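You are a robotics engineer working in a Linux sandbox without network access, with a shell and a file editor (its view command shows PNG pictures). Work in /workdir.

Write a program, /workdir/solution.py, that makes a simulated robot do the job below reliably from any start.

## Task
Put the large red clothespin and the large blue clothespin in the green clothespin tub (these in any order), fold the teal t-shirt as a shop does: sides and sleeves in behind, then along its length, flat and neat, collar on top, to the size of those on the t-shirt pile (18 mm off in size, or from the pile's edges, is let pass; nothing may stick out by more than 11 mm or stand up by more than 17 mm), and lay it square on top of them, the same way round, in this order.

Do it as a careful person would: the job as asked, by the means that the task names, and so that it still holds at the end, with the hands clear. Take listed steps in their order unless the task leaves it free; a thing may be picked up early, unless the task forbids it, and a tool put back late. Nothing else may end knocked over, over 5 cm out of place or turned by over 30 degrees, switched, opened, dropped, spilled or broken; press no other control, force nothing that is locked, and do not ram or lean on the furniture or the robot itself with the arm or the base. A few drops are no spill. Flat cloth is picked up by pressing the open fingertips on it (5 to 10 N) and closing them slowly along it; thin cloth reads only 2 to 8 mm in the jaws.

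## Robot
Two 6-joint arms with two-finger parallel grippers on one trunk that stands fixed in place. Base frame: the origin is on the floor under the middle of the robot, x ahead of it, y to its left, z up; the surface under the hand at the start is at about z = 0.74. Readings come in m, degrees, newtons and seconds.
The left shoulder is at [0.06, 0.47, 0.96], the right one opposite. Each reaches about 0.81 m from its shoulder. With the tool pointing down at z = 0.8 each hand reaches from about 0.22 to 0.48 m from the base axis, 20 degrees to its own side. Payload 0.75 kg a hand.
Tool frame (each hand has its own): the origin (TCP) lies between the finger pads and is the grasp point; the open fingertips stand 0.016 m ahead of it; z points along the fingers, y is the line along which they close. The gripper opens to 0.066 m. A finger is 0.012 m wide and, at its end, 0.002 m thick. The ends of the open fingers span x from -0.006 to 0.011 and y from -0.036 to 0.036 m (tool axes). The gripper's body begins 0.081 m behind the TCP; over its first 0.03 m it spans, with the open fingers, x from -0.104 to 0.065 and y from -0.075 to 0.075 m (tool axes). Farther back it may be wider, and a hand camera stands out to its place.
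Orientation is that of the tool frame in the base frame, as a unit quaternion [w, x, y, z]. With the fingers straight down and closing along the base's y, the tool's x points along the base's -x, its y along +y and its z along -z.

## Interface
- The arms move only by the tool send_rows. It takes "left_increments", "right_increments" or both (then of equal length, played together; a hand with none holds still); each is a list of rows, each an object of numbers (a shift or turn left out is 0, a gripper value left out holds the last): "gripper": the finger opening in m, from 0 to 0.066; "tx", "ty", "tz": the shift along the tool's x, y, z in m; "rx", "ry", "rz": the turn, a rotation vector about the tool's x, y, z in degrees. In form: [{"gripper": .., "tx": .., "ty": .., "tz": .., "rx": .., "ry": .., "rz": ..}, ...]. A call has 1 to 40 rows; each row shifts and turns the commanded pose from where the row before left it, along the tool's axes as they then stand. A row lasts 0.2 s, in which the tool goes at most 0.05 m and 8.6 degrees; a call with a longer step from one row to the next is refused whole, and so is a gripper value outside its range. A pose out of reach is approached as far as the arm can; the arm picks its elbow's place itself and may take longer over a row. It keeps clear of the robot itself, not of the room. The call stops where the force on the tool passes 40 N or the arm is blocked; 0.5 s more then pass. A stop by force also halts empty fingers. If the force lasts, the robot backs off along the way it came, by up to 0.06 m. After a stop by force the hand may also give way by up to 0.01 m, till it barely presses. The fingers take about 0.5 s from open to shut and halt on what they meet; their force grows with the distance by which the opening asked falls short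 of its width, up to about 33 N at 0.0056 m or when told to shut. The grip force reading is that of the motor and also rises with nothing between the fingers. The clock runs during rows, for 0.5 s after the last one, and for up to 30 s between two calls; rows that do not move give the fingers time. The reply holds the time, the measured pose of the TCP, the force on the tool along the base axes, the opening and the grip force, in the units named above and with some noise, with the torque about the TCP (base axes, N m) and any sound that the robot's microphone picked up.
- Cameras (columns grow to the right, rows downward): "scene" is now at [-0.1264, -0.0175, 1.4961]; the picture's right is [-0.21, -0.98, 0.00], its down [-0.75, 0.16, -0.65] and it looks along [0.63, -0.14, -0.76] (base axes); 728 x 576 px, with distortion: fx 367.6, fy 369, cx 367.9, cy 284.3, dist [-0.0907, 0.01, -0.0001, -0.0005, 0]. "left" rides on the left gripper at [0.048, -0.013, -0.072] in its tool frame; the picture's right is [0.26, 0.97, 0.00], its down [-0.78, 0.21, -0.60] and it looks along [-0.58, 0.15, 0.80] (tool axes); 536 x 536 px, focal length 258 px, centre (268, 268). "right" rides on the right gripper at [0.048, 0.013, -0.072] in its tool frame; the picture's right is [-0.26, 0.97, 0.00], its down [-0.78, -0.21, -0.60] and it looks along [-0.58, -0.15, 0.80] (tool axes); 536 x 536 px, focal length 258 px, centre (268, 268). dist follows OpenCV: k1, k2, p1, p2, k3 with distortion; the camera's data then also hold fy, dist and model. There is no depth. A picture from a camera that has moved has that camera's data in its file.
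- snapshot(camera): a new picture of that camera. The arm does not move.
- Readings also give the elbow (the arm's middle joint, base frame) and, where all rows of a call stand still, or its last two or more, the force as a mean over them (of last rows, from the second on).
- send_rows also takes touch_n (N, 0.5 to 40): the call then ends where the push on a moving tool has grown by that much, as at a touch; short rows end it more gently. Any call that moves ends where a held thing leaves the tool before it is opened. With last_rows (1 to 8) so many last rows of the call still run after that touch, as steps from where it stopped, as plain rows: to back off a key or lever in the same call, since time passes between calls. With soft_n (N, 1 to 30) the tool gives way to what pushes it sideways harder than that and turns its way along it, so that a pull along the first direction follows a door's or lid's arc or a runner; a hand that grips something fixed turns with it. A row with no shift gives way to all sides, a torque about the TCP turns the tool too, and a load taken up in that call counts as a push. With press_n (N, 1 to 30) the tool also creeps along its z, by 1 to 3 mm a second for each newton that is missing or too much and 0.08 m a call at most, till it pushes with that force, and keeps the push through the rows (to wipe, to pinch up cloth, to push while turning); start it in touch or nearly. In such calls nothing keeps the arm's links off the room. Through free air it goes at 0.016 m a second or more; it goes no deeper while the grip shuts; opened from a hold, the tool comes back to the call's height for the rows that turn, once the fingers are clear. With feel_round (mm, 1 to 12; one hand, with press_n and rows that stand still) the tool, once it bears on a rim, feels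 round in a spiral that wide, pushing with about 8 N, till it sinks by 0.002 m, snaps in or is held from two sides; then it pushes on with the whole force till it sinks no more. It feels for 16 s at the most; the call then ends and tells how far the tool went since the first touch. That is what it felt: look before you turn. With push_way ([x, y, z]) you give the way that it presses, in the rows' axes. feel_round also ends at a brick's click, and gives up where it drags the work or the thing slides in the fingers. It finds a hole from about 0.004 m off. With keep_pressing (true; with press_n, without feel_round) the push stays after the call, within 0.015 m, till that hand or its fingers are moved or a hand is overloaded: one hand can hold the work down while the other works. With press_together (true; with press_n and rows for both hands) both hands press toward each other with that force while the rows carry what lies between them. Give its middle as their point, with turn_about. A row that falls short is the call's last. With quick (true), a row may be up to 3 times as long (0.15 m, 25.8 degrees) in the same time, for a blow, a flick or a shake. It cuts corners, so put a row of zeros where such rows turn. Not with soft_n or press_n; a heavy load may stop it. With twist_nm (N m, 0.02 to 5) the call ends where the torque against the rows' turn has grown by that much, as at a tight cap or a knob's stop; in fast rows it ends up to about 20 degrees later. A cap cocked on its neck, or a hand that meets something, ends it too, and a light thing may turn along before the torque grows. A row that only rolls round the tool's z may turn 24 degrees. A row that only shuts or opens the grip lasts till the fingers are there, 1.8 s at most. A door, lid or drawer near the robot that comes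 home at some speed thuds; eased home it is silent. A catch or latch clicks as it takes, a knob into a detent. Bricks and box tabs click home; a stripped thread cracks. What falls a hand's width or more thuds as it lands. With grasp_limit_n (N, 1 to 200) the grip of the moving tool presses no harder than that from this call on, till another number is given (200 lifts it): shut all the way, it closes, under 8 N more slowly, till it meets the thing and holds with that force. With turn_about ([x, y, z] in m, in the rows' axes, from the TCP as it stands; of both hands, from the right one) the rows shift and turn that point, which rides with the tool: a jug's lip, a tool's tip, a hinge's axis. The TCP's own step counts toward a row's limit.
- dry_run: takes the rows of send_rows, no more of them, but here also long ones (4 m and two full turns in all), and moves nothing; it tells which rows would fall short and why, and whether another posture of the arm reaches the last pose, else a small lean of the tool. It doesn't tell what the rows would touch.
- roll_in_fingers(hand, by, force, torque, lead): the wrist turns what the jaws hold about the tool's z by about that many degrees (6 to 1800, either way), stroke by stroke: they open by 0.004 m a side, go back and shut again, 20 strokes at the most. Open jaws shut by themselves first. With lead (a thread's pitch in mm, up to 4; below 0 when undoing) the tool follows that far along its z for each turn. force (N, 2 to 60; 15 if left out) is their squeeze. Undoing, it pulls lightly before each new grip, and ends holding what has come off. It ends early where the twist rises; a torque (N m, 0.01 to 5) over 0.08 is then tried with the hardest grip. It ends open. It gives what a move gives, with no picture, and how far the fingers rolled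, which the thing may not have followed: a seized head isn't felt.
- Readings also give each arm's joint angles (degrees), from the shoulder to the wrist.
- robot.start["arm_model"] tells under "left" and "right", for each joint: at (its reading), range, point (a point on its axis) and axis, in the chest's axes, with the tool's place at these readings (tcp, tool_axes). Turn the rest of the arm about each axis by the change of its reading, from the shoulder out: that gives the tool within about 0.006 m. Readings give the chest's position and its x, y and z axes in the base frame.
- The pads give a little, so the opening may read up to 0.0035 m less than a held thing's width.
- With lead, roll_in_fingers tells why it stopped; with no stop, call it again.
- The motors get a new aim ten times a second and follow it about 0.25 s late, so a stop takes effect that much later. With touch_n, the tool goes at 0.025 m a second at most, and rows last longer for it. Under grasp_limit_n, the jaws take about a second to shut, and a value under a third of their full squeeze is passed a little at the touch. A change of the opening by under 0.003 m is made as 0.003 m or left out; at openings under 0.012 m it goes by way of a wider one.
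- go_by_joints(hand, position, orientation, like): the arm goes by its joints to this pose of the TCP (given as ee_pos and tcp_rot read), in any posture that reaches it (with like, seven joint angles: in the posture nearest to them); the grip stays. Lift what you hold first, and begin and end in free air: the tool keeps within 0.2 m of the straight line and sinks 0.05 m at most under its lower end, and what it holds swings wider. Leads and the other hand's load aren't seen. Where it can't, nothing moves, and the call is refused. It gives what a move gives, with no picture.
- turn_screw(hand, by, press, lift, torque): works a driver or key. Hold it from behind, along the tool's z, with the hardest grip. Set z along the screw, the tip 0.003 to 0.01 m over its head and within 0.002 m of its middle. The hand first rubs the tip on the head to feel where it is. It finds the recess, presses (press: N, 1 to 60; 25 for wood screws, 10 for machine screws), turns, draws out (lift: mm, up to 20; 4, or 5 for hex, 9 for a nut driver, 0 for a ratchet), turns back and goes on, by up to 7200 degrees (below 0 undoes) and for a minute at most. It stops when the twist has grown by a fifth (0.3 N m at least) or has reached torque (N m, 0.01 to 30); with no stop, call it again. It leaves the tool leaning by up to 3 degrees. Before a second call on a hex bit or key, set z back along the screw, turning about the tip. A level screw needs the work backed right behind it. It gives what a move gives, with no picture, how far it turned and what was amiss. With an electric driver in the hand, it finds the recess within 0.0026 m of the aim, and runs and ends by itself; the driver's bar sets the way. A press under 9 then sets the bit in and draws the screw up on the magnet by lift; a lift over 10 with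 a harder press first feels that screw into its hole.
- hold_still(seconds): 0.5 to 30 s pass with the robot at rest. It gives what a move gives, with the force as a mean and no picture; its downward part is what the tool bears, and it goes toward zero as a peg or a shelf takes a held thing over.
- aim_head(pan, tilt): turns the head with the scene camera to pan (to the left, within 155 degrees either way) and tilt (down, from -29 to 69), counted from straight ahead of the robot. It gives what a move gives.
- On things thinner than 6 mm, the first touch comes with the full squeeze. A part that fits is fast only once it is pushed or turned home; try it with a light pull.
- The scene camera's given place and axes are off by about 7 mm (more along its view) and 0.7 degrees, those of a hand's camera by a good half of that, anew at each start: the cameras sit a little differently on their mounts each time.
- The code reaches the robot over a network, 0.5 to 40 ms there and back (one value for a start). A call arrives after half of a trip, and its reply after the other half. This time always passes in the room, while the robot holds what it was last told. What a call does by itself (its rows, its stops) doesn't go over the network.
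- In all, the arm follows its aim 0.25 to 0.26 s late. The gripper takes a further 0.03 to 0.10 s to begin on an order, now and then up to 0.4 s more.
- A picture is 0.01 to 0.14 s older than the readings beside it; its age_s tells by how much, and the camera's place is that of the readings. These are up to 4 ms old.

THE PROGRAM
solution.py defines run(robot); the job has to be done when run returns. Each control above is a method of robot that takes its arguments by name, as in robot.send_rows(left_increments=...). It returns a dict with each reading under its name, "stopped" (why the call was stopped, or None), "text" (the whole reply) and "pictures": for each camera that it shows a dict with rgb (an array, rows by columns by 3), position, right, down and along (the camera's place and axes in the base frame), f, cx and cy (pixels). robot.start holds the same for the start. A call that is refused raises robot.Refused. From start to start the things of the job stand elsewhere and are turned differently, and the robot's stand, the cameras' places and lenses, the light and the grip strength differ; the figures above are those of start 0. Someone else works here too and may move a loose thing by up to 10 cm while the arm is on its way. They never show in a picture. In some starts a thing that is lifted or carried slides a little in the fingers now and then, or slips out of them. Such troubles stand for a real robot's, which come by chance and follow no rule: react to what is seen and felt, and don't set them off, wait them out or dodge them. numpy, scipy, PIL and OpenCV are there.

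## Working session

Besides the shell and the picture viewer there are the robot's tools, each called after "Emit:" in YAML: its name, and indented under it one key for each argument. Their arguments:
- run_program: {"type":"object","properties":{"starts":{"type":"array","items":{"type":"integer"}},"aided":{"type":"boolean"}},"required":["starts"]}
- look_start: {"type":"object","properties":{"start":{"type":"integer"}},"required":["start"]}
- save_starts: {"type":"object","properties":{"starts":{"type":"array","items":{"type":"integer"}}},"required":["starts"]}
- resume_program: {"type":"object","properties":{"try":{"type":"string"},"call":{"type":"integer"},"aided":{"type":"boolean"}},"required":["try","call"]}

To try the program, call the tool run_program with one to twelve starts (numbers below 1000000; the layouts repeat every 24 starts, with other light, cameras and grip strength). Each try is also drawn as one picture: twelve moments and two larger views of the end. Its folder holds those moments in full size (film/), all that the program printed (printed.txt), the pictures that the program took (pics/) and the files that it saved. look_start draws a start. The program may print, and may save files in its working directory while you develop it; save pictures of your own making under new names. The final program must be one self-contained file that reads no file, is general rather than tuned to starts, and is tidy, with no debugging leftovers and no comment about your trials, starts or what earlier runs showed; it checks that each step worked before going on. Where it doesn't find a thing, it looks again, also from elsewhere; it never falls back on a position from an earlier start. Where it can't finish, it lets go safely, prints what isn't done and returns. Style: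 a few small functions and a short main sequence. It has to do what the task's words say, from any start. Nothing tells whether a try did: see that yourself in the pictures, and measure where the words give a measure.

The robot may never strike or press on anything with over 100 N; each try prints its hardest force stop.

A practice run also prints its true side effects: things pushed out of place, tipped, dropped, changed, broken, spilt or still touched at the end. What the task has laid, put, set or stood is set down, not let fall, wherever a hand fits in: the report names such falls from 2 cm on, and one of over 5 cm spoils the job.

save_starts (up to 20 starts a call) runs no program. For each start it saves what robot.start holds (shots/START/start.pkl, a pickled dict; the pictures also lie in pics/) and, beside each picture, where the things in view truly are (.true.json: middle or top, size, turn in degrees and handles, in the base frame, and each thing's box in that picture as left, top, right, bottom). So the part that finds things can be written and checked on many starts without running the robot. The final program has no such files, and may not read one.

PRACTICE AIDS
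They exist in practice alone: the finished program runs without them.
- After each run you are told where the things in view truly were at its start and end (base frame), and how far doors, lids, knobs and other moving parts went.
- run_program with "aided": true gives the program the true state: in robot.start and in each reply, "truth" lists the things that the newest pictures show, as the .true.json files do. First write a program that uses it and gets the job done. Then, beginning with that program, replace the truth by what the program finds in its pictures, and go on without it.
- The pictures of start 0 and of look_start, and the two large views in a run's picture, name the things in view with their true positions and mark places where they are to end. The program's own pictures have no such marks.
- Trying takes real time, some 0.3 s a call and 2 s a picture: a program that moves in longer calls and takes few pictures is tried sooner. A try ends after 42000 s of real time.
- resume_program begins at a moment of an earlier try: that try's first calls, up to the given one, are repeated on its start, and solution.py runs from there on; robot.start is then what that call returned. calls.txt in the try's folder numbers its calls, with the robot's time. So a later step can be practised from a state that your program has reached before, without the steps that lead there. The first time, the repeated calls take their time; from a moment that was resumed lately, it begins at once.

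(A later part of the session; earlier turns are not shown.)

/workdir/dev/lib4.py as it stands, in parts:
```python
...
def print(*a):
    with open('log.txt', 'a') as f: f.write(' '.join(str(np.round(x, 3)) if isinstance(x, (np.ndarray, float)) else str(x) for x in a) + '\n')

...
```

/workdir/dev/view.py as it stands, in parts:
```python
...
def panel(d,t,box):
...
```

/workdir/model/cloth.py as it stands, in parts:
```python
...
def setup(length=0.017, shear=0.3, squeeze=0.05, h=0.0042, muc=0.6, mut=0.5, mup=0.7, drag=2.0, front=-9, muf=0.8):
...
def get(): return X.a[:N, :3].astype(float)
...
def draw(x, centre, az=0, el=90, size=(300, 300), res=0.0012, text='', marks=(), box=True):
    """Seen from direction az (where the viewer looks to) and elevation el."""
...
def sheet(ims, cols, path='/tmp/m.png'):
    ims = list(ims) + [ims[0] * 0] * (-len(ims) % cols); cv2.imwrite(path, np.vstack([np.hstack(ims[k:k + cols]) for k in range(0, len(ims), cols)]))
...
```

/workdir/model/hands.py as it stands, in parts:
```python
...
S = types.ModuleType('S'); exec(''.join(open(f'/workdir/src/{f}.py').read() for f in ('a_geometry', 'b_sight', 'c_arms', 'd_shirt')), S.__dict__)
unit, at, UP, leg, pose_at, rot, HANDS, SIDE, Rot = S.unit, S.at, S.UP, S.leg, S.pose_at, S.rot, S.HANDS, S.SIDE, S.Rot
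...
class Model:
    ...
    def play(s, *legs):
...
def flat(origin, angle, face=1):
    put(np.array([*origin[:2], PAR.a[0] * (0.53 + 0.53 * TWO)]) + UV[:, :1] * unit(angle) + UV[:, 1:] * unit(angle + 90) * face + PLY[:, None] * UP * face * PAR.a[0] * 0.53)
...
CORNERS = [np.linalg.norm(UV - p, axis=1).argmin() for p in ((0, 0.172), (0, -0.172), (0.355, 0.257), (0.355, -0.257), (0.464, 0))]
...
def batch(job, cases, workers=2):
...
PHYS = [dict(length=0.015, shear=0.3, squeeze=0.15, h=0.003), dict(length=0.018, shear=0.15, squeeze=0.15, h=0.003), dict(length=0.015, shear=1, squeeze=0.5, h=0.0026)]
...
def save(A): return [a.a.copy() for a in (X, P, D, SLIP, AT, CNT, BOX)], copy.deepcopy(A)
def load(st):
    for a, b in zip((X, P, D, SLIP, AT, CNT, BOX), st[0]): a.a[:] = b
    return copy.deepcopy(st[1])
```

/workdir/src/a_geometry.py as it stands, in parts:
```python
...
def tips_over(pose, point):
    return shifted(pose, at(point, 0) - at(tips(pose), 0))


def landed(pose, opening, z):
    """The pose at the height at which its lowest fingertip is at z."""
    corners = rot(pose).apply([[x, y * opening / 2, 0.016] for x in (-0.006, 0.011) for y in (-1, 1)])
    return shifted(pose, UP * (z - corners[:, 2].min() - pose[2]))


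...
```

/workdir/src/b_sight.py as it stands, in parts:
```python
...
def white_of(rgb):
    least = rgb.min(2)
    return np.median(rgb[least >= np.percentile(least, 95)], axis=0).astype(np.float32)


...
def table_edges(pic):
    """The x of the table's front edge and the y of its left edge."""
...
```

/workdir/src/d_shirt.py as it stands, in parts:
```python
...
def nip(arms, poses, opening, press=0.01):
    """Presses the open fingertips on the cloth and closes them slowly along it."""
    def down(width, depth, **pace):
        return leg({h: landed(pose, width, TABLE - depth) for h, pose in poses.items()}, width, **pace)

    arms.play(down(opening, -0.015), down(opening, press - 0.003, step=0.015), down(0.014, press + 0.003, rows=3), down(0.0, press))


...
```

View /tmp/m.png

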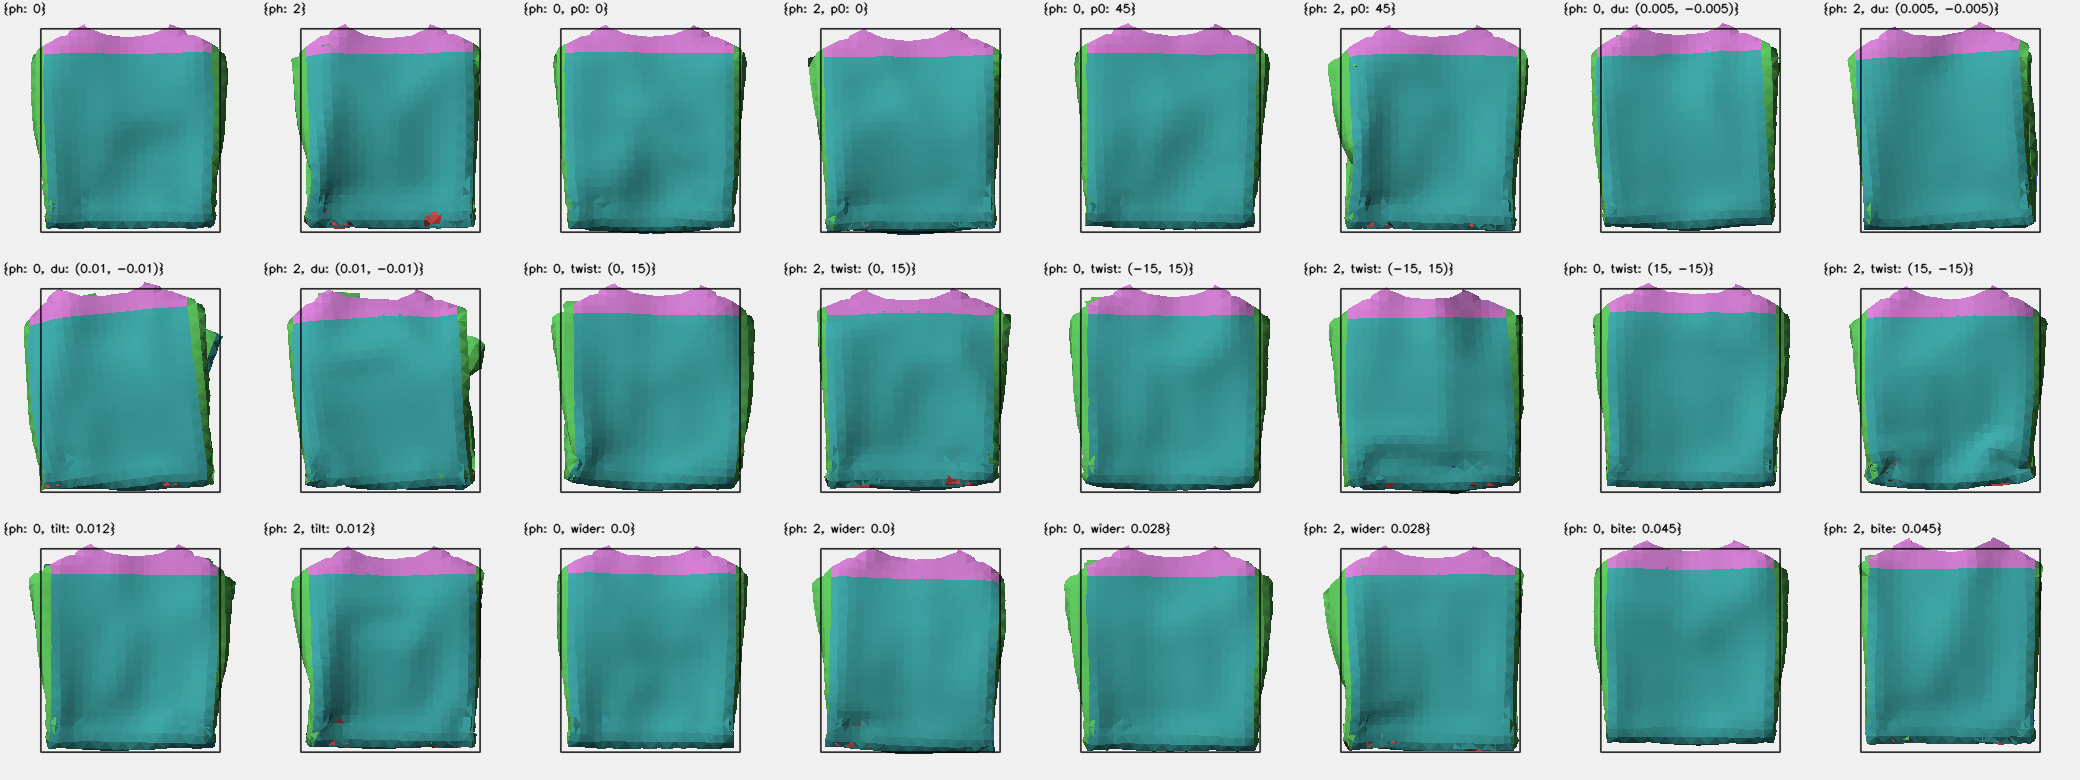

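```bash
cd /workdir; for s in 0 1 3 4 5 6 7 10 15 16 17; do echo "$s: $(grep -E '^>> (spread|turn_over|lay_by|fold_sides)|^MISS (spread|turn|lay_by)|<< front_rib' runs/023_start$s/log.txt | awk '{ if ($1=="MISS") printf "MISS(%s) ", $4; else if ($2=="front_rib") printf "[%s] ", $3; else printf "%s ", $2}')"; done; COLS=8 python3 dev/view.py 023 1,3,10 layout0,layout1,layout2,layout3,layout4,layout5,layout6,layout7,layout8,layout9,layout10,layout11,layout12,layout13,layout14,layout15 0.18 0.85 -0.38 0.42 0.0036
```

```text
0: spread lay_by_hem lay_by_side [0.08] fold_sides 
1: spread spread lay_by_hem spread lay_by_hem spread MISS(fingers) spread MISS(fingers) spread lay_by_hem MISS(fingers) lay_by_hem MISS(fingers) lay_by_hem MISS(fingers) spread turn_over MISS(fingers) turn_over MISS(fingers) lay_by_hem MISS(in) lay_by_hem MISS(fingers) 
3: spread spread lay_by_hem spread turn_over [0.038] fold_sides 
4: spread lay_by_hem lay_by_side [0.088] fold_sides 
5: spread turn_over spread turn_over lay_by_hem lay_by_side [0.091] fold_sides 
6: spread spread turn_over lay_by_hem MISS(in) lay_by_hem lay_by_side lay_by_side turn_over turn_over lay_by_hem lay_by_side [0.021] lay_by_side [0.09] fold_sides 
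7: spread spread turn_over lay_by_hem lay_by_side [0.1] fold_sides 
10: spread turn_over spread turn_over MISS(fingers) turn_over lay_by_side lay_by_side [0.074] fold_sides 
15: spread lay_by_hem lay_by_side [0.084] fold_sides 
16: spread lay_by_hem lay_by_side [0.095] fold_sides 
17: spread turn_over spread turn_over spread turn_over MISS(in) turn_over MISS(in) turn_over lay_by_hem lay_by_side [0.095] fold_sides 
```

View /tmp/m.png

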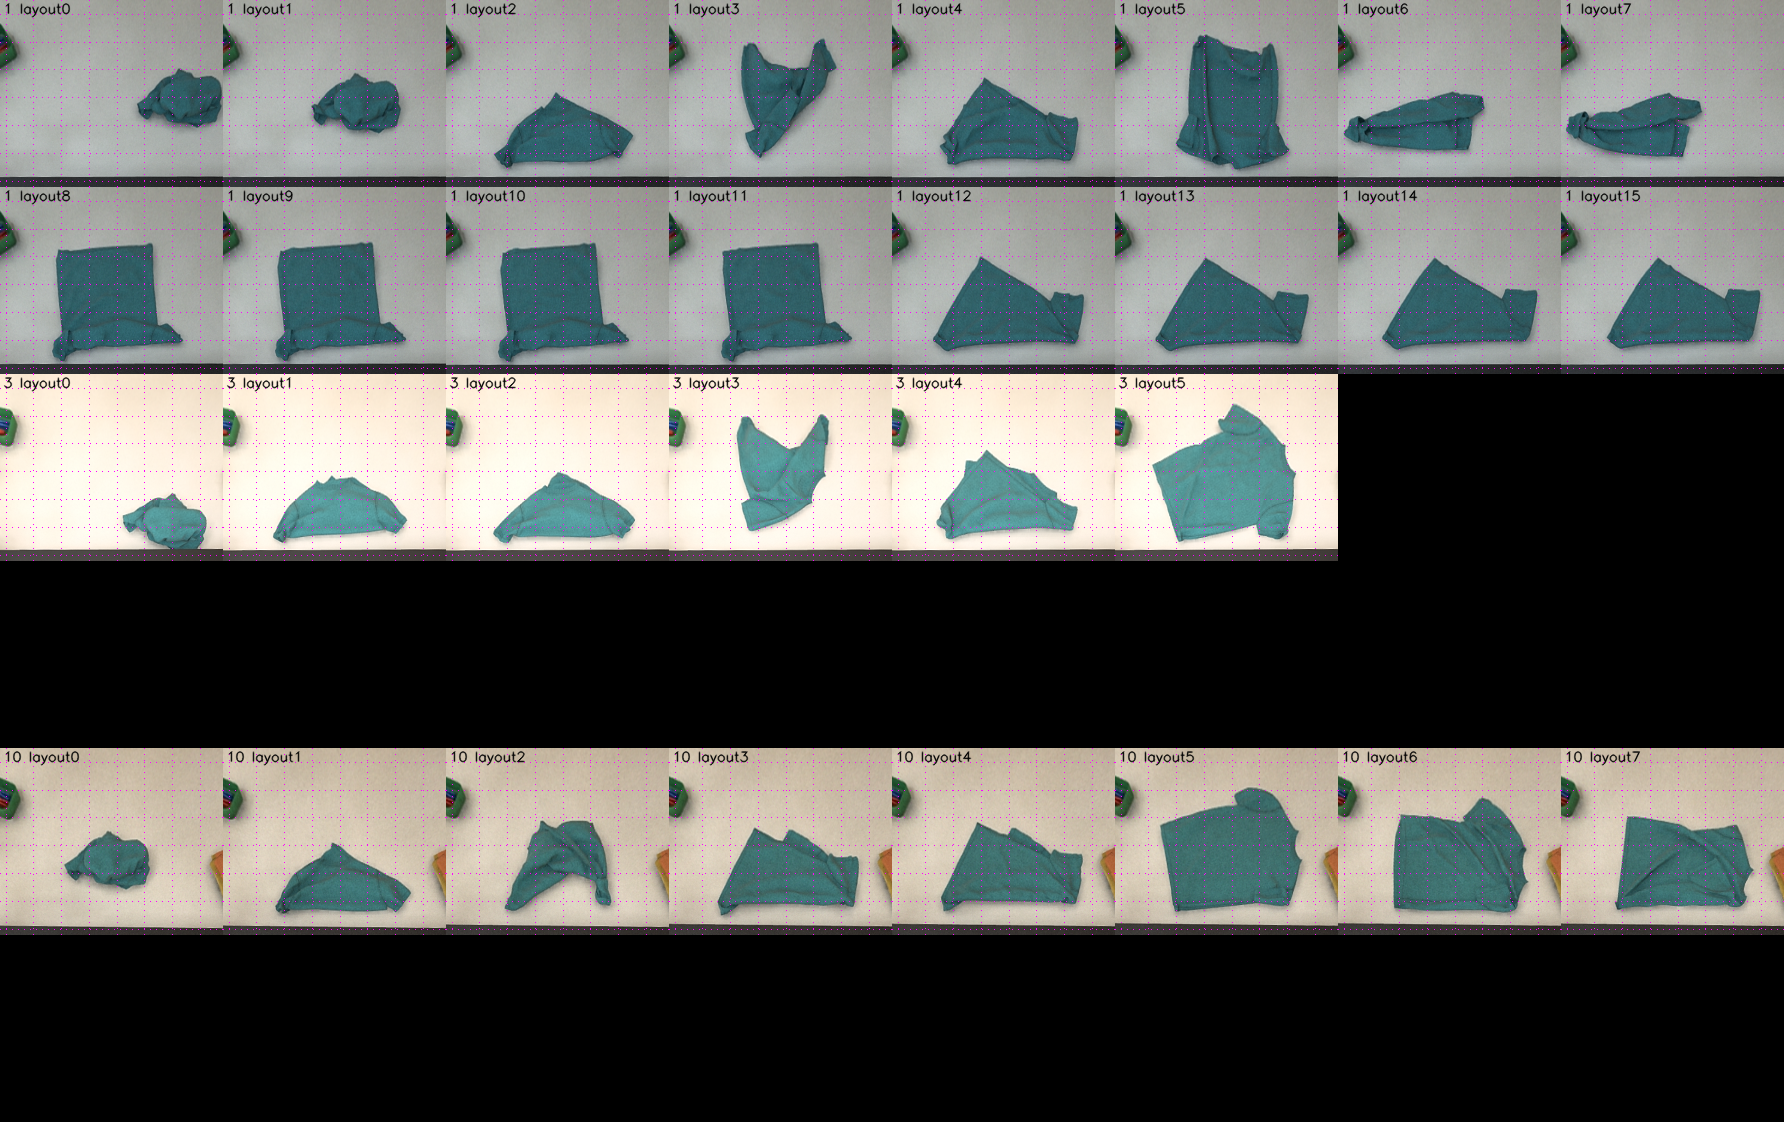

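```bash
cd /workdir; sleep 2; cat > /tmp/v2.py <<'E'
import sys; sys.path.insert(0,'/workdir/dev')
from view import *
ims=[panel(f'/workdir/runs/023_start{s}',f'layout{k}',[0.18,0.85,-0.38,0.42,0.0036,0.745]) for s,n in ((0,4),(5,7),(6,13),(7,6),(17,11)) for k in range(n)]
while len(ims)%8: ims.append(ims[0]*0)
cv2.imwrite('/tmp/m2.png',np.vstack([np.hstack(ims[k:k+8]) for k in range(0,len(ims),8)]))
E
python3 /tmp/v2.py
```

```text
(no output)
```

View /tmp/m2.png

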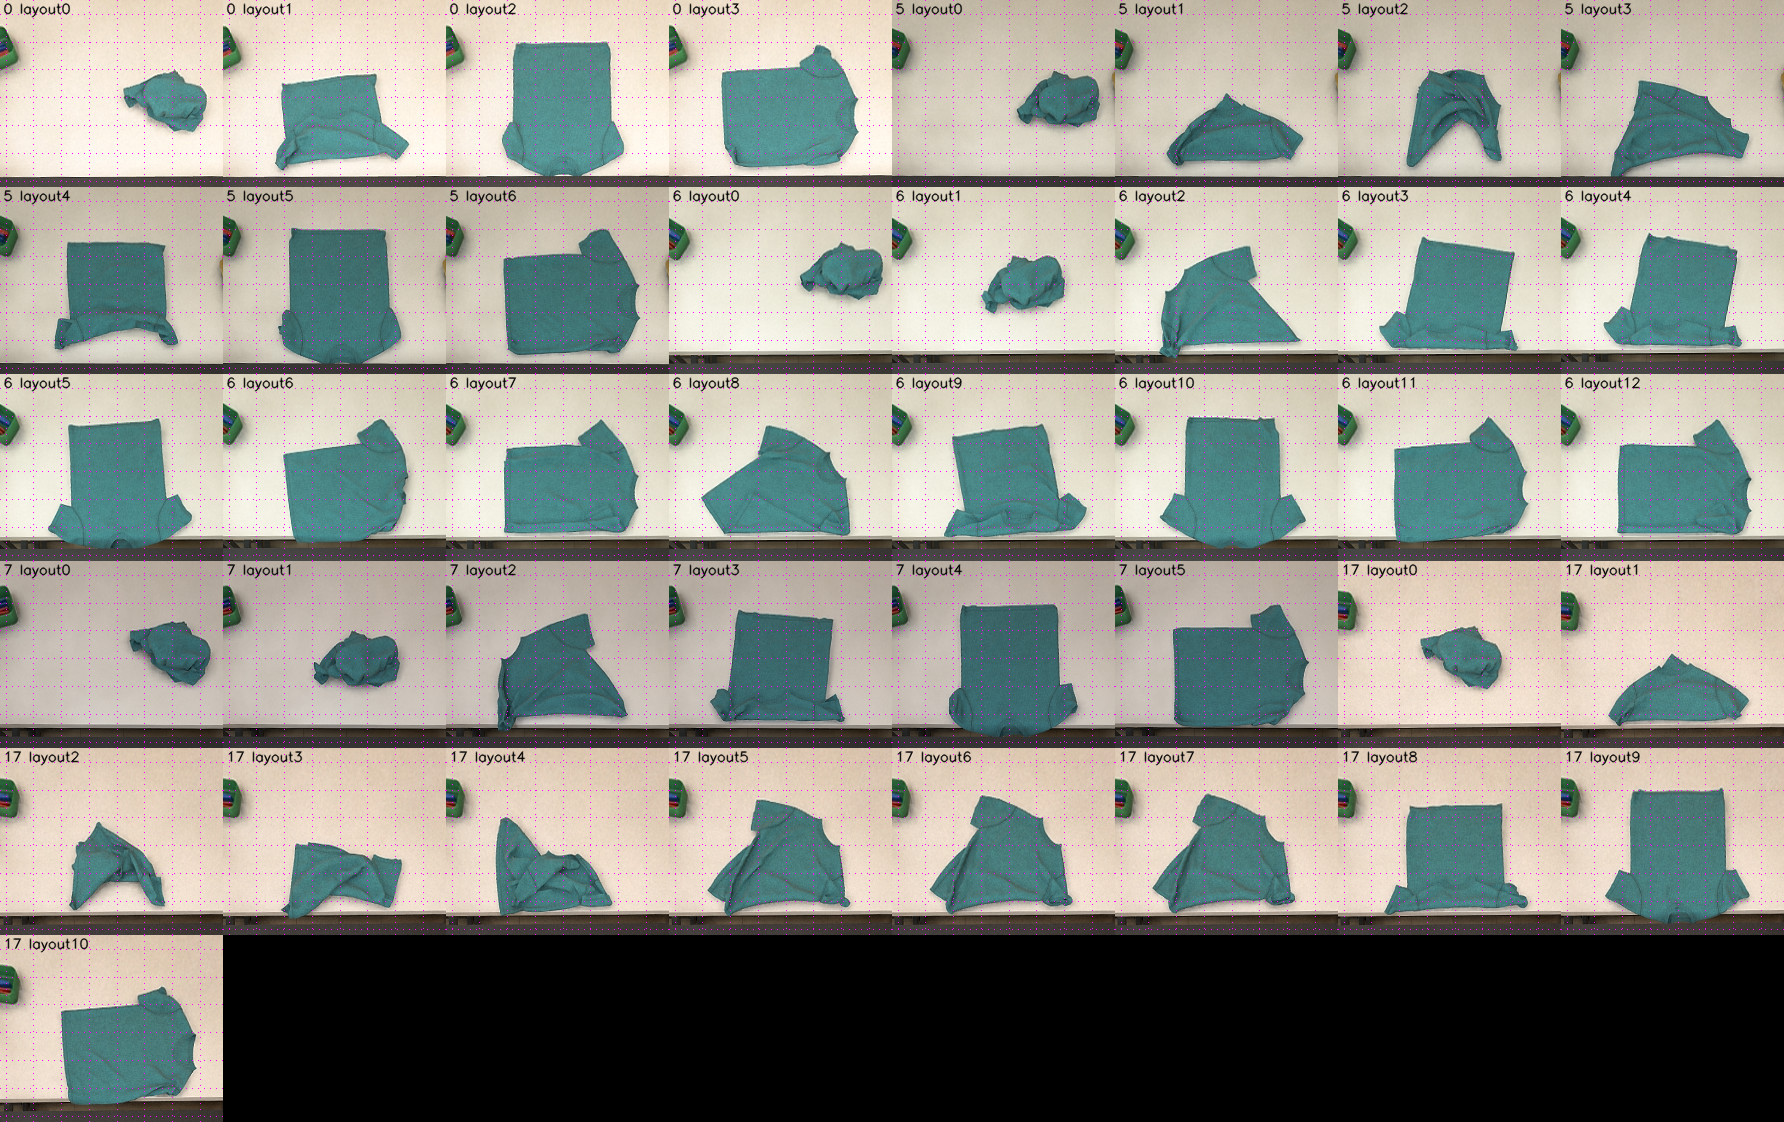

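```bash
cd /workdir; grep -v '!!' runs/023_start1/log.txt | sed -n '/layout8/,/layout10/p' | cut -c1-150 | sed 's/ r=[0-9]*//; s/  */ /g' | head -50; grep -v '!!' runs/023_start1/log.txt | sed -n '/layout12/,/layout13/p' | cut -c1-150 | sed 's/ r=[0-9]*//; s/  */ /g' | head -30
```

```text
#135 snap scene layout8 own=[[0.638, -0.113, 0.742], [0.613, 0.208, 0.742], [0.223, 0.202, 0.755], [0.301, -0.217, 0.741]] neck=[0.358, 0.041, 0.742] 
<< hem_angle [-177, 0.003]
>> lay_by_hem [{'left': 0.53, 'near': 0.285, 'y': 0.0}, 'pic', '[..]', -177]
>> pinch ['pic', {'left': [0.612, 0.204, 0.0], 'right': [0.635, -0.117, 0.0]}]
#136 t=258.6 l [0.617 0.196 0.799] [-26 8 -5] err=[ 5 -8 17] F=[2.0, -1.3, 3.2] w=0.0408
#136 t=258.6 r [ 0.633 -0.111 0.798] [31 22 15] err=[ 2 8 15] F=[-11.2, -6.6, 1.8] w=0.0408
#137 snap left laybyhemL2 
<< offset [-0.003, -0.002, -0.0]
#138 snap right laybyhemR2 
<< offset [-0.004, -0.0, -0.0]
#139 t=260.6 l [0.612 0.198 0.761] [-26 8 -5] err=[ 6 -9 14] F=[13.8, -5.9, 3.5] w=0.0024
#139 t=260.6 r [ 0.629 -0.114 0.764] [32 23 15] err=[ 4 10 14] F=[5.7, 3.9, -0.3] w=0.0
#140 t=261.7 r [ 0.625 -0.116 0.792] [32 22 15] err=[0 8 2] F=[16.1, 9.2, -3.9] w=0.0502
#141 t=263.6 r [ 0.627 -0.116 0.762] [32 22 15] err=[ 2 8 13] F=[-12.5, -8.8, 2.3] w=0.0
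#142 t=264.7 r [ 0.625 -0.116 0.789] [32 22 15] err=[0 8 0] F=[7.5, 4.9, -3.8] w=0.0581
#143 t=266.7 r [ 0.628 -0.115 0.763] [32 22 15] err=[ 3 9 13] F=[-5.4, -3.3, 1.8] w=0.0
MISS pinch the fingers caught no cloth
MISS lay_by_hem the fingers caught no cloth
>> put_down []
#144 t=267.4 l [0.612 0.198 0.761] [-26 8 -5] err=[ 6 -9 14] F=[8.8, -5.2, 3.5] w=0.0024
#145 t=268.3 l [0.61 0.198 0.761] [-26 8 -5] err=[ 4 -8 11] F=[-3.4, 2.2, 0.2] w=0.0348
#145 t=268.3 r [ 0.628 -0.115 0.762] [32 22 15] err=[ 3 9 10] F=[-2.7, -2.5, -0.7] w=0.035
#146 t=271.6 l [0.333 0.494 1.002] [ 0 1 -2] err=[ 3 -6 2] F=[6.6, -0.1, 1.2] w=0.035
#146 t=271.6 r [ 0.336 -0.497 1.001] [1 1 2] err=[6 3 1] F=[6.0, 0.3, 2.3] w=0.035
#147 snap scene layout9 own=[[0.641, -0.103, 0.742], [0.615, 0.216, 0.742], [0.223, 0.202, 0.756], [0.303, -0.217, 0.741]] neck=[0.359, 0.042, 0.742] 
<< hem_angle [-177, 0.003]
>> lay_by_hem [{'left': 0.53, 'near': 0.285, 'y': 0.0}, 'pic', '[..]', -177]
>> pinch ['pic', {'left': [0.609, 0.204, 0.0], 'right': [0.638, -0.107, 0.0]}]
#148 t=275.0 l [0.612 0.196 0.794] [-25 6 -4] err=[ 3 -8 13] F=[-16.2, 9.3, 1.9] w=0.041
#148 t=275.0 r [ 0.635 -0.104 0.799] [32 25 17] err=[ 2 6 16] F=[-14.5, -9.9, 2.0] w=0.041
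#149 snap left laybyhemL3 
<< offset [-0.002, -0.001, -0.0]
#150 snap right laybyhemR3 
<< offset [-0.005, -0.0, -0.0]
#151 t=277.6 l [0.61 0.197 0.761] [-26 7 -4] err=[ 5 -11 14] F=[-5.3, 2.8, 3.9] w=0.0017
#151 t=277.6 r [ 0.633 -0.106 0.766] [32 26 17] err=[ 6 8 17] F=[6.1, 2.9, 0.9] w=0.0
#152 t=278.7 r [ 0.63 -0.108 0.792] [32 25 17] err=[3 5 2] F=[15.8, 9.2, -4.3] w=0.0504
#153 t=280.6 r [ 0.631 -0.107 0.765] [32 26 17] err=[ 4 7 16] F=[-13.5, -9.4, 2.5] w=0.0
#154 t=281.7 r [ 0.629 -0.108 0.79 ] [32 25 16] err=[2 6 0] F=[9.1, 5.8, -4.0] w=0.0581
#155 t=283.8 r [ 0.631 -0.105 0.767] [33 26 17] err=[ 4 8 18] F=[-6.7, -5.0, 1.5] w=0.0
MISS pinch the fingers caught no cloth
MISS lay_by_hem the fingers caught no cloth
>> put_down []
#156 t=284.6 l [0.61 0.197 0.761] [-26 7 -4] err=[ 5 -11 14] F=[-6.8, 3.0, 2.7] w=0.0017
#157 t=285.5 l [0.609 0.198 0.761] [-26 6 -4] err=[ 4 -10 11] F=[-11.9, 6.2, 1.6] w=0.035
#157 t=285.5 r [ 0.63 -0.107 0.766] [32 26 17] err=[ 3 7 14] F=[-5.8, -3.7, 0.5] w=0.0348
#158 t=288.8 l [0.334 0.495 1.003] [ 0 1 -2] err=[ 4 -5 3] F=[7.0, 0.6, 1.7] w=0.035
#158 t=288.8 r [ 0.338 -0.494 1.003] [1 1 2] err=[8 6 3] F=[6.8, -0.8, 2.5] w=0.0348
#159 snap scene layout10 own=[[0.641, -0.103, 0.742], [0.614, 0.218, 0.742], [0.223, 0.202, 0.756], [0.303, -0.217, 0.741]] neck=[0.359, 0.042, 0.742]
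#185 snap scene layout12 own=[[0.595, 0.102, 0.75], [0.301, 0.272, 0.753], [0.51, 0.05, 0.741], [0.449, -0.261, 0.752]] neck=[0.382, -0.192, 0.742] op
<< hem_angle [-120, 0.008]
>> turn_over [{'left': 0.53, 'near': 0.285, 'y': 0.0}, 'pic', '[..]']
>> pinch ['pic', {'left': [0.583, 0.092, 0.0], 'right': [0.422, -0.253, 0.0]}]
#186 t=341.9 l [0.587 0.086 0.802] [-35 15 -11] err=[ 6 -7 20] F=[1.5, -1.7, 2.8] w=0.0408
#186 t=341.9 r [ 0.431 -0.244 0.797] [31 1 2] err=[ 7 8 17] F=[1.9, -0.4, 3.4] w=0.0413
#187 snap left turnoverL0 
<< offset [0.001, -0.001, -0.0]
#188 snap right turnoverR0 
<< offset [0.001, 0.003, -0.0]
#189 t=344.4 l [0.584 0.088 0.763] [-36 15 -11] err=[ 6 -9 14] F=[0.2, -0.6, 1.5] w=0.0
#189 t=344.4 r [ 0.428 -0.246 0.76 ] [31 1 2] err=[ 8 7 13] F=[-0.6, -0.4, 0.8] w=0.0
#190 t=345.5 l [0.58 0.091 0.785] [-36 13 -10] err=[ 2 -6 -4] F=[6.2, -5.7, -3.7] w=0.0499
#190 t=345.5 r [ 0.422 -0.249 0.79 ] [31 0 1] err=[2 4 4] F=[0.6, 0.6, -3.8] w=0.0499
#191 t=347.6 l [0.584 0.088 0.763] [-36 15 -11] err=[ 6 -9 14] F=[4.9, -3.9, 0.9] w=0.0022
#191 t=347.6 r [ 0.427 -0.246 0.759] [31 1 2] err=[ 8 8 13] F=[-0.3, 0.2, 1.2] w=0.0
#192 t=348.7 r [ 0.423 -0.248 0.789] [31 0 1] err=[3 5 3] F=[1.4, 1.5, -3.9] w=0.0581
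#193 t=350.6 r [ 0.427 -0.246 0.759] [31 1 2] err=[ 7 8 13] F=[0.2, -0.3, 0.8] w=0.0
MISS pinch the fingers caught no cloth
MISS turn_over the fingers caught no cloth
>> put_down []
#194 t=351.4 l [0.584 0.088 0.762] [-36 15 -11] err=[ 6 -9 14] F=[7.9, -4.7, 1.5] w=0.0022
#195 t=352.3 l [0.584 0.088 0.763] [-36 14 -11] err=[ 6 -9 11] F=[10.4, -7.9, 0.1] w=0.0353
#195 t=352.3 r [ 0.426 -0.246 0.759] [31 1 2] err=[ 7 8 10] F=[2.1, 1.3, 0.7] w=0.0353
#196 t=355.6 l [0.333 0.494 1.001] [ 0 1 -2] err=[ 3 -6 1] F=[6.9, 0.2, 1.8] w=0.0353
#196 t=355.6 r [ 0.33 -0.498 0.999] [0 0 2] err=[ 0 2 -1] F=[-0.2, 1.2, -4.8] w=0.0353
#197 snap scene layout13 own=[[0.596, 0.097, 0.745], [0.301, 0.275, 0.753], [0.51, 0.05, 0.741], [0.453, -0.27, 0.747]] neck=[0.382, -0.192, 0.742] op
```

```bash
cd /workdir/model; cat > zl.py <<'E'
"""Z-lay in a plain frame: shirt crosswise, collar right; the strip's near edge is meant to end at x = 0.3."""
from hands import *
S.strain=lambda *a:-1
WAYS=dict(
 old=[(0.19,0.426),(0.15,0.40),(0.10,0.37),(0.02,0.29),(-0.065,0.21),(-0.05,0.18),(0.059,0.116),(0.115,0.066),(0.19,0.028)],
 a=[(0.19,0.38),(0.15,0.335),(0.08,0.275),(0.01,0.21),(-0.02,0.17),(0.0,0.15),(0.08,0.11),(0.14,0.06),(0.19,0.028)],
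 b=[(0.17,0.38),(0.13,0.335),(0.05,0.275),(-0.01,0.21),(-0.02,0.17),(0.0,0.15),(0.08,0.11),(0.14,0.06),(0.19,0.028)],
 c=[(0.17,0.38),(0.12,0.335),(0.03,0.275),(-0.03,0.22),(-0.03,0.17),(0.0,0.14),(0.08,0.1),(0.14,0.06),(0.19,0.028)])
def held(ph,**kw):
    setup(**{**PHYS[ph],**kw}); flat([0.42,0.225],-90); A=Model()
    pts={'left':np.array([0.42+0.086,0.225-0.014,0]),'right':np.array([0.42+0.091,0.225-0.445,0])}
    Ps={h:S.tips_over(pose_at(at(p,0.752),-90*SIDE[h]),p) for h,p in pts.items()}
    A.play(leg({h:S.landed(p,0.042,0.8) for h,p in Ps.items()},0.042)); S.nip(A,Ps,0.042)
    A.play(hold(0.17,0.16,step=0.035),hold(0.17,0.41,step=0.04),leg(HANDS,rows=2)); return A
def hold(x,z,dx=0,step=0.03,lean=12,dz=0): return leg({h:pose_at([0.3+x+dx*SIDE[h],SIDE[h]*0.226-0.004,0.74+z+dz*SIDE[h]],-90*SIDE[h],lean,-90*SIDE[h]) for h in HANDS},step=step)
def report():
    x=get(); out=[]
    for u in (0.01,0.1,0.2,0.3,0.4):
        k=np.flatnonzero((abs(UV[:,0]-u)<0.006)); n=k[x[k,0].argmin()]; f=k[x[k,0].argmax()]; out.append((x[n,0]-0.3,UV[n,1],x[f,0]-0.3,UV[f,1]))
    o=(np.array(out).T*1000).astype(int); return f'near {o[0]} v {o[1]} far {o[2]} v {o[3]} top {x[:,2].max()*1000:.0f} tips {(x[CORNERS[:4],0]*1000-300).astype(int)}'
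def pics(text): return [draw(get(),[0.4,0,0],0,el,(350,200),0.0015,text) for el in (90,-90)]
E
cat > t7.py <<'E'
from zl import *
def job(case):
    ph,mut=case; st=save(held(ph,mut=mut,front=0.27)); ims=[]
    for name,way in WAYS.items():
        A=load(st); A.play(*(hold(x,z,0.008*(name=='old' and x<0.18)) for x,z in way)); A.play(leg(HANDS,0.022,rows=2),leg(HANDS,rows=2))
        print(case,name,report(),flush=True); ims+=pics(f'{case} {name}')[1:]
    return ims
sheet(sum(batch(job,[(0,0.5),(0,0.9),(2,0.5),(2,0.9)]),[]),4)
E
export OMP_NUM_THREADS=1 OPENBLAS_NUM_THREADS=1; time python3 t7.py | sort; cd ..; python3 - <<'E'
import pickle,types,numpy as np
R=types.ModuleType('R'); exec(''.join(open(f'/workdir/src/{f}.py').read() for f in ('a_geometry','b_sight')),R.__dict__)
o=[]
for s in range(24):
    p=pickle.load(open(f'shots/{s}/start.pkl','rb'))['pictures']['scene']; p['white']=R.white_of(p['rgb']); o.append((s,*np.round(R.table_edges(p),2).tolist()))
print(o)
E
```

```text
(0, 0.5) a near [12 13 19 20 24] v [-121 -111 -100 -100 -100] far [209 204 201 203 206] v [100 100  90  90  90] top 26 tips [140  62  49 174]
(0, 0.5) b near [-2  1  4  7  8] v [-131 -121 -121 -111 -111] far [208 204 201 202 204] v [100 100  90  90  90] top 26 tips [140  35  50 144]
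(0, 0.5) c near [-1 -2  0  3  5] v [-131 -131 -121 -121 -121] far [208 205 203 202 204] v [100  90  90  90 100] top 25 tips [139   0  51 136]
(0, 0.5) old near [-28 -28 -23 -22 -23] v [-151 -151 -141 -141 -141] far [206 205 203 203 203] v [100 100 100 100 100] top 26 tips [139 -13  52  84]
(0, 0.9) a near [18 19 20 24 24] v [-111 -111 -100  -90 -100] far [208 202 199 200 204] v [100  90  90  90  90] top 25 tips [139  46  46 177]
(0, 0.9) b near [-10  -3   3   6   6] v [-131 -121 -121 -111 -111] far [204 199 197 199 203] v [100  90  90  90  90] top 25 tips [138  26  47 144]
(0, 0.9) c near [-2  1  2  4  5] v [-172 -131 -121 -111 -111] far [207 202 199 200 202] v [100  90  90  90  90] top 26 tips [138  -4  47 139]
(0, 0.9) old near [-31 -28 -22 -21 -24] v [-151 -151 -141 -141 -141] far [205 199 196 196 200] v [100  90  90  90  90] top 25 tips [137 -16  45  63]
(2, 0.5) a near [10 10 12 14 13] v [-121 -121 -121 -111 -111] far [213 210 208 207 208] v [100  90  90  90  90] top 24 tips [144  56  53 152]
(2, 0.5) b near [-1 -2 -1  2  3] v [-131 -131 -131 -131 -121] far [212 208 208 207 207] v [100  90  90  90  90] top 25 tips [143  36  54 128]
(2, 0.5) c near [-14 -12  -6  -4  -2] v [-141 -141 -131 -131 -131] far [212 208 208 207 206] v [100 100 100 100  90] top 25 tips [142   4  54 118]
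(2, 0.5) old near [-45 -47 -50 -38 -26] v [-172 -172 -172 -171 -151] far [210 209 210 209 206] v [100 100 100 100  90] top 25 tips [140 -45  56  56]
(2, 0.9) a near [10  9 10 12 11] v [-121 -121 -121 -111 -111] far [209 207 206 205 207] v [100  90  90  90  90] top 26 tips [140  56  51 150]
(2, 0.9) b near [-4 -5 -5  0  1] v [-131 -131 -131 -131 -121] far [211 206 205 205 205] v [100  90  90  90  90] top 25 tips [141  33  52 124]
(2, 0.9) c near [-16 -14  -9  -6  -4] v [-141 -141 -131 -131 -131] far [209 206 205 205 204] v [100  90  90 100  90] top 25 tips [140   2  52 116]
(2, 0.9) old near [-48 -49 -26 -27 -30] v [-172 -172 -151 -151 -151] far [209 206 206 205 205] v [100 100 100 100  90] top 26 tips [140 -47  52  72]
[(0, 0.22, 0.51), (1, 0.24, 0.53), (2, 0.25, 0.45), (3, 0.21, 0.53), (4, 0.23, 0.58), (5, 0.22, 0.59), (6, 0.25, 0.51), (7, 0.26, 0.58), (8, 0.25, 0.47), (9, 0.23, 0.47), (10, 0.21, 0.66), (11, 0.22, 0.48), (12, 0.22, 0.6), (13, 0.21, 0.68), (14, 0.21, 0.63), (15, 0.23, 0.68), (16, 0.21, 0.57), (17, 0.26, 0.63), (18, 0.21, 0.37), (19, 0.25, 0.48), (20, 0.21, 0.5), (21, 0.3, 0.53), (22, 0.26, 0.48), (23, 0.23, 0.6)]
real	0m37.060s
user	0m0.351s
sys	0m0.076s
```

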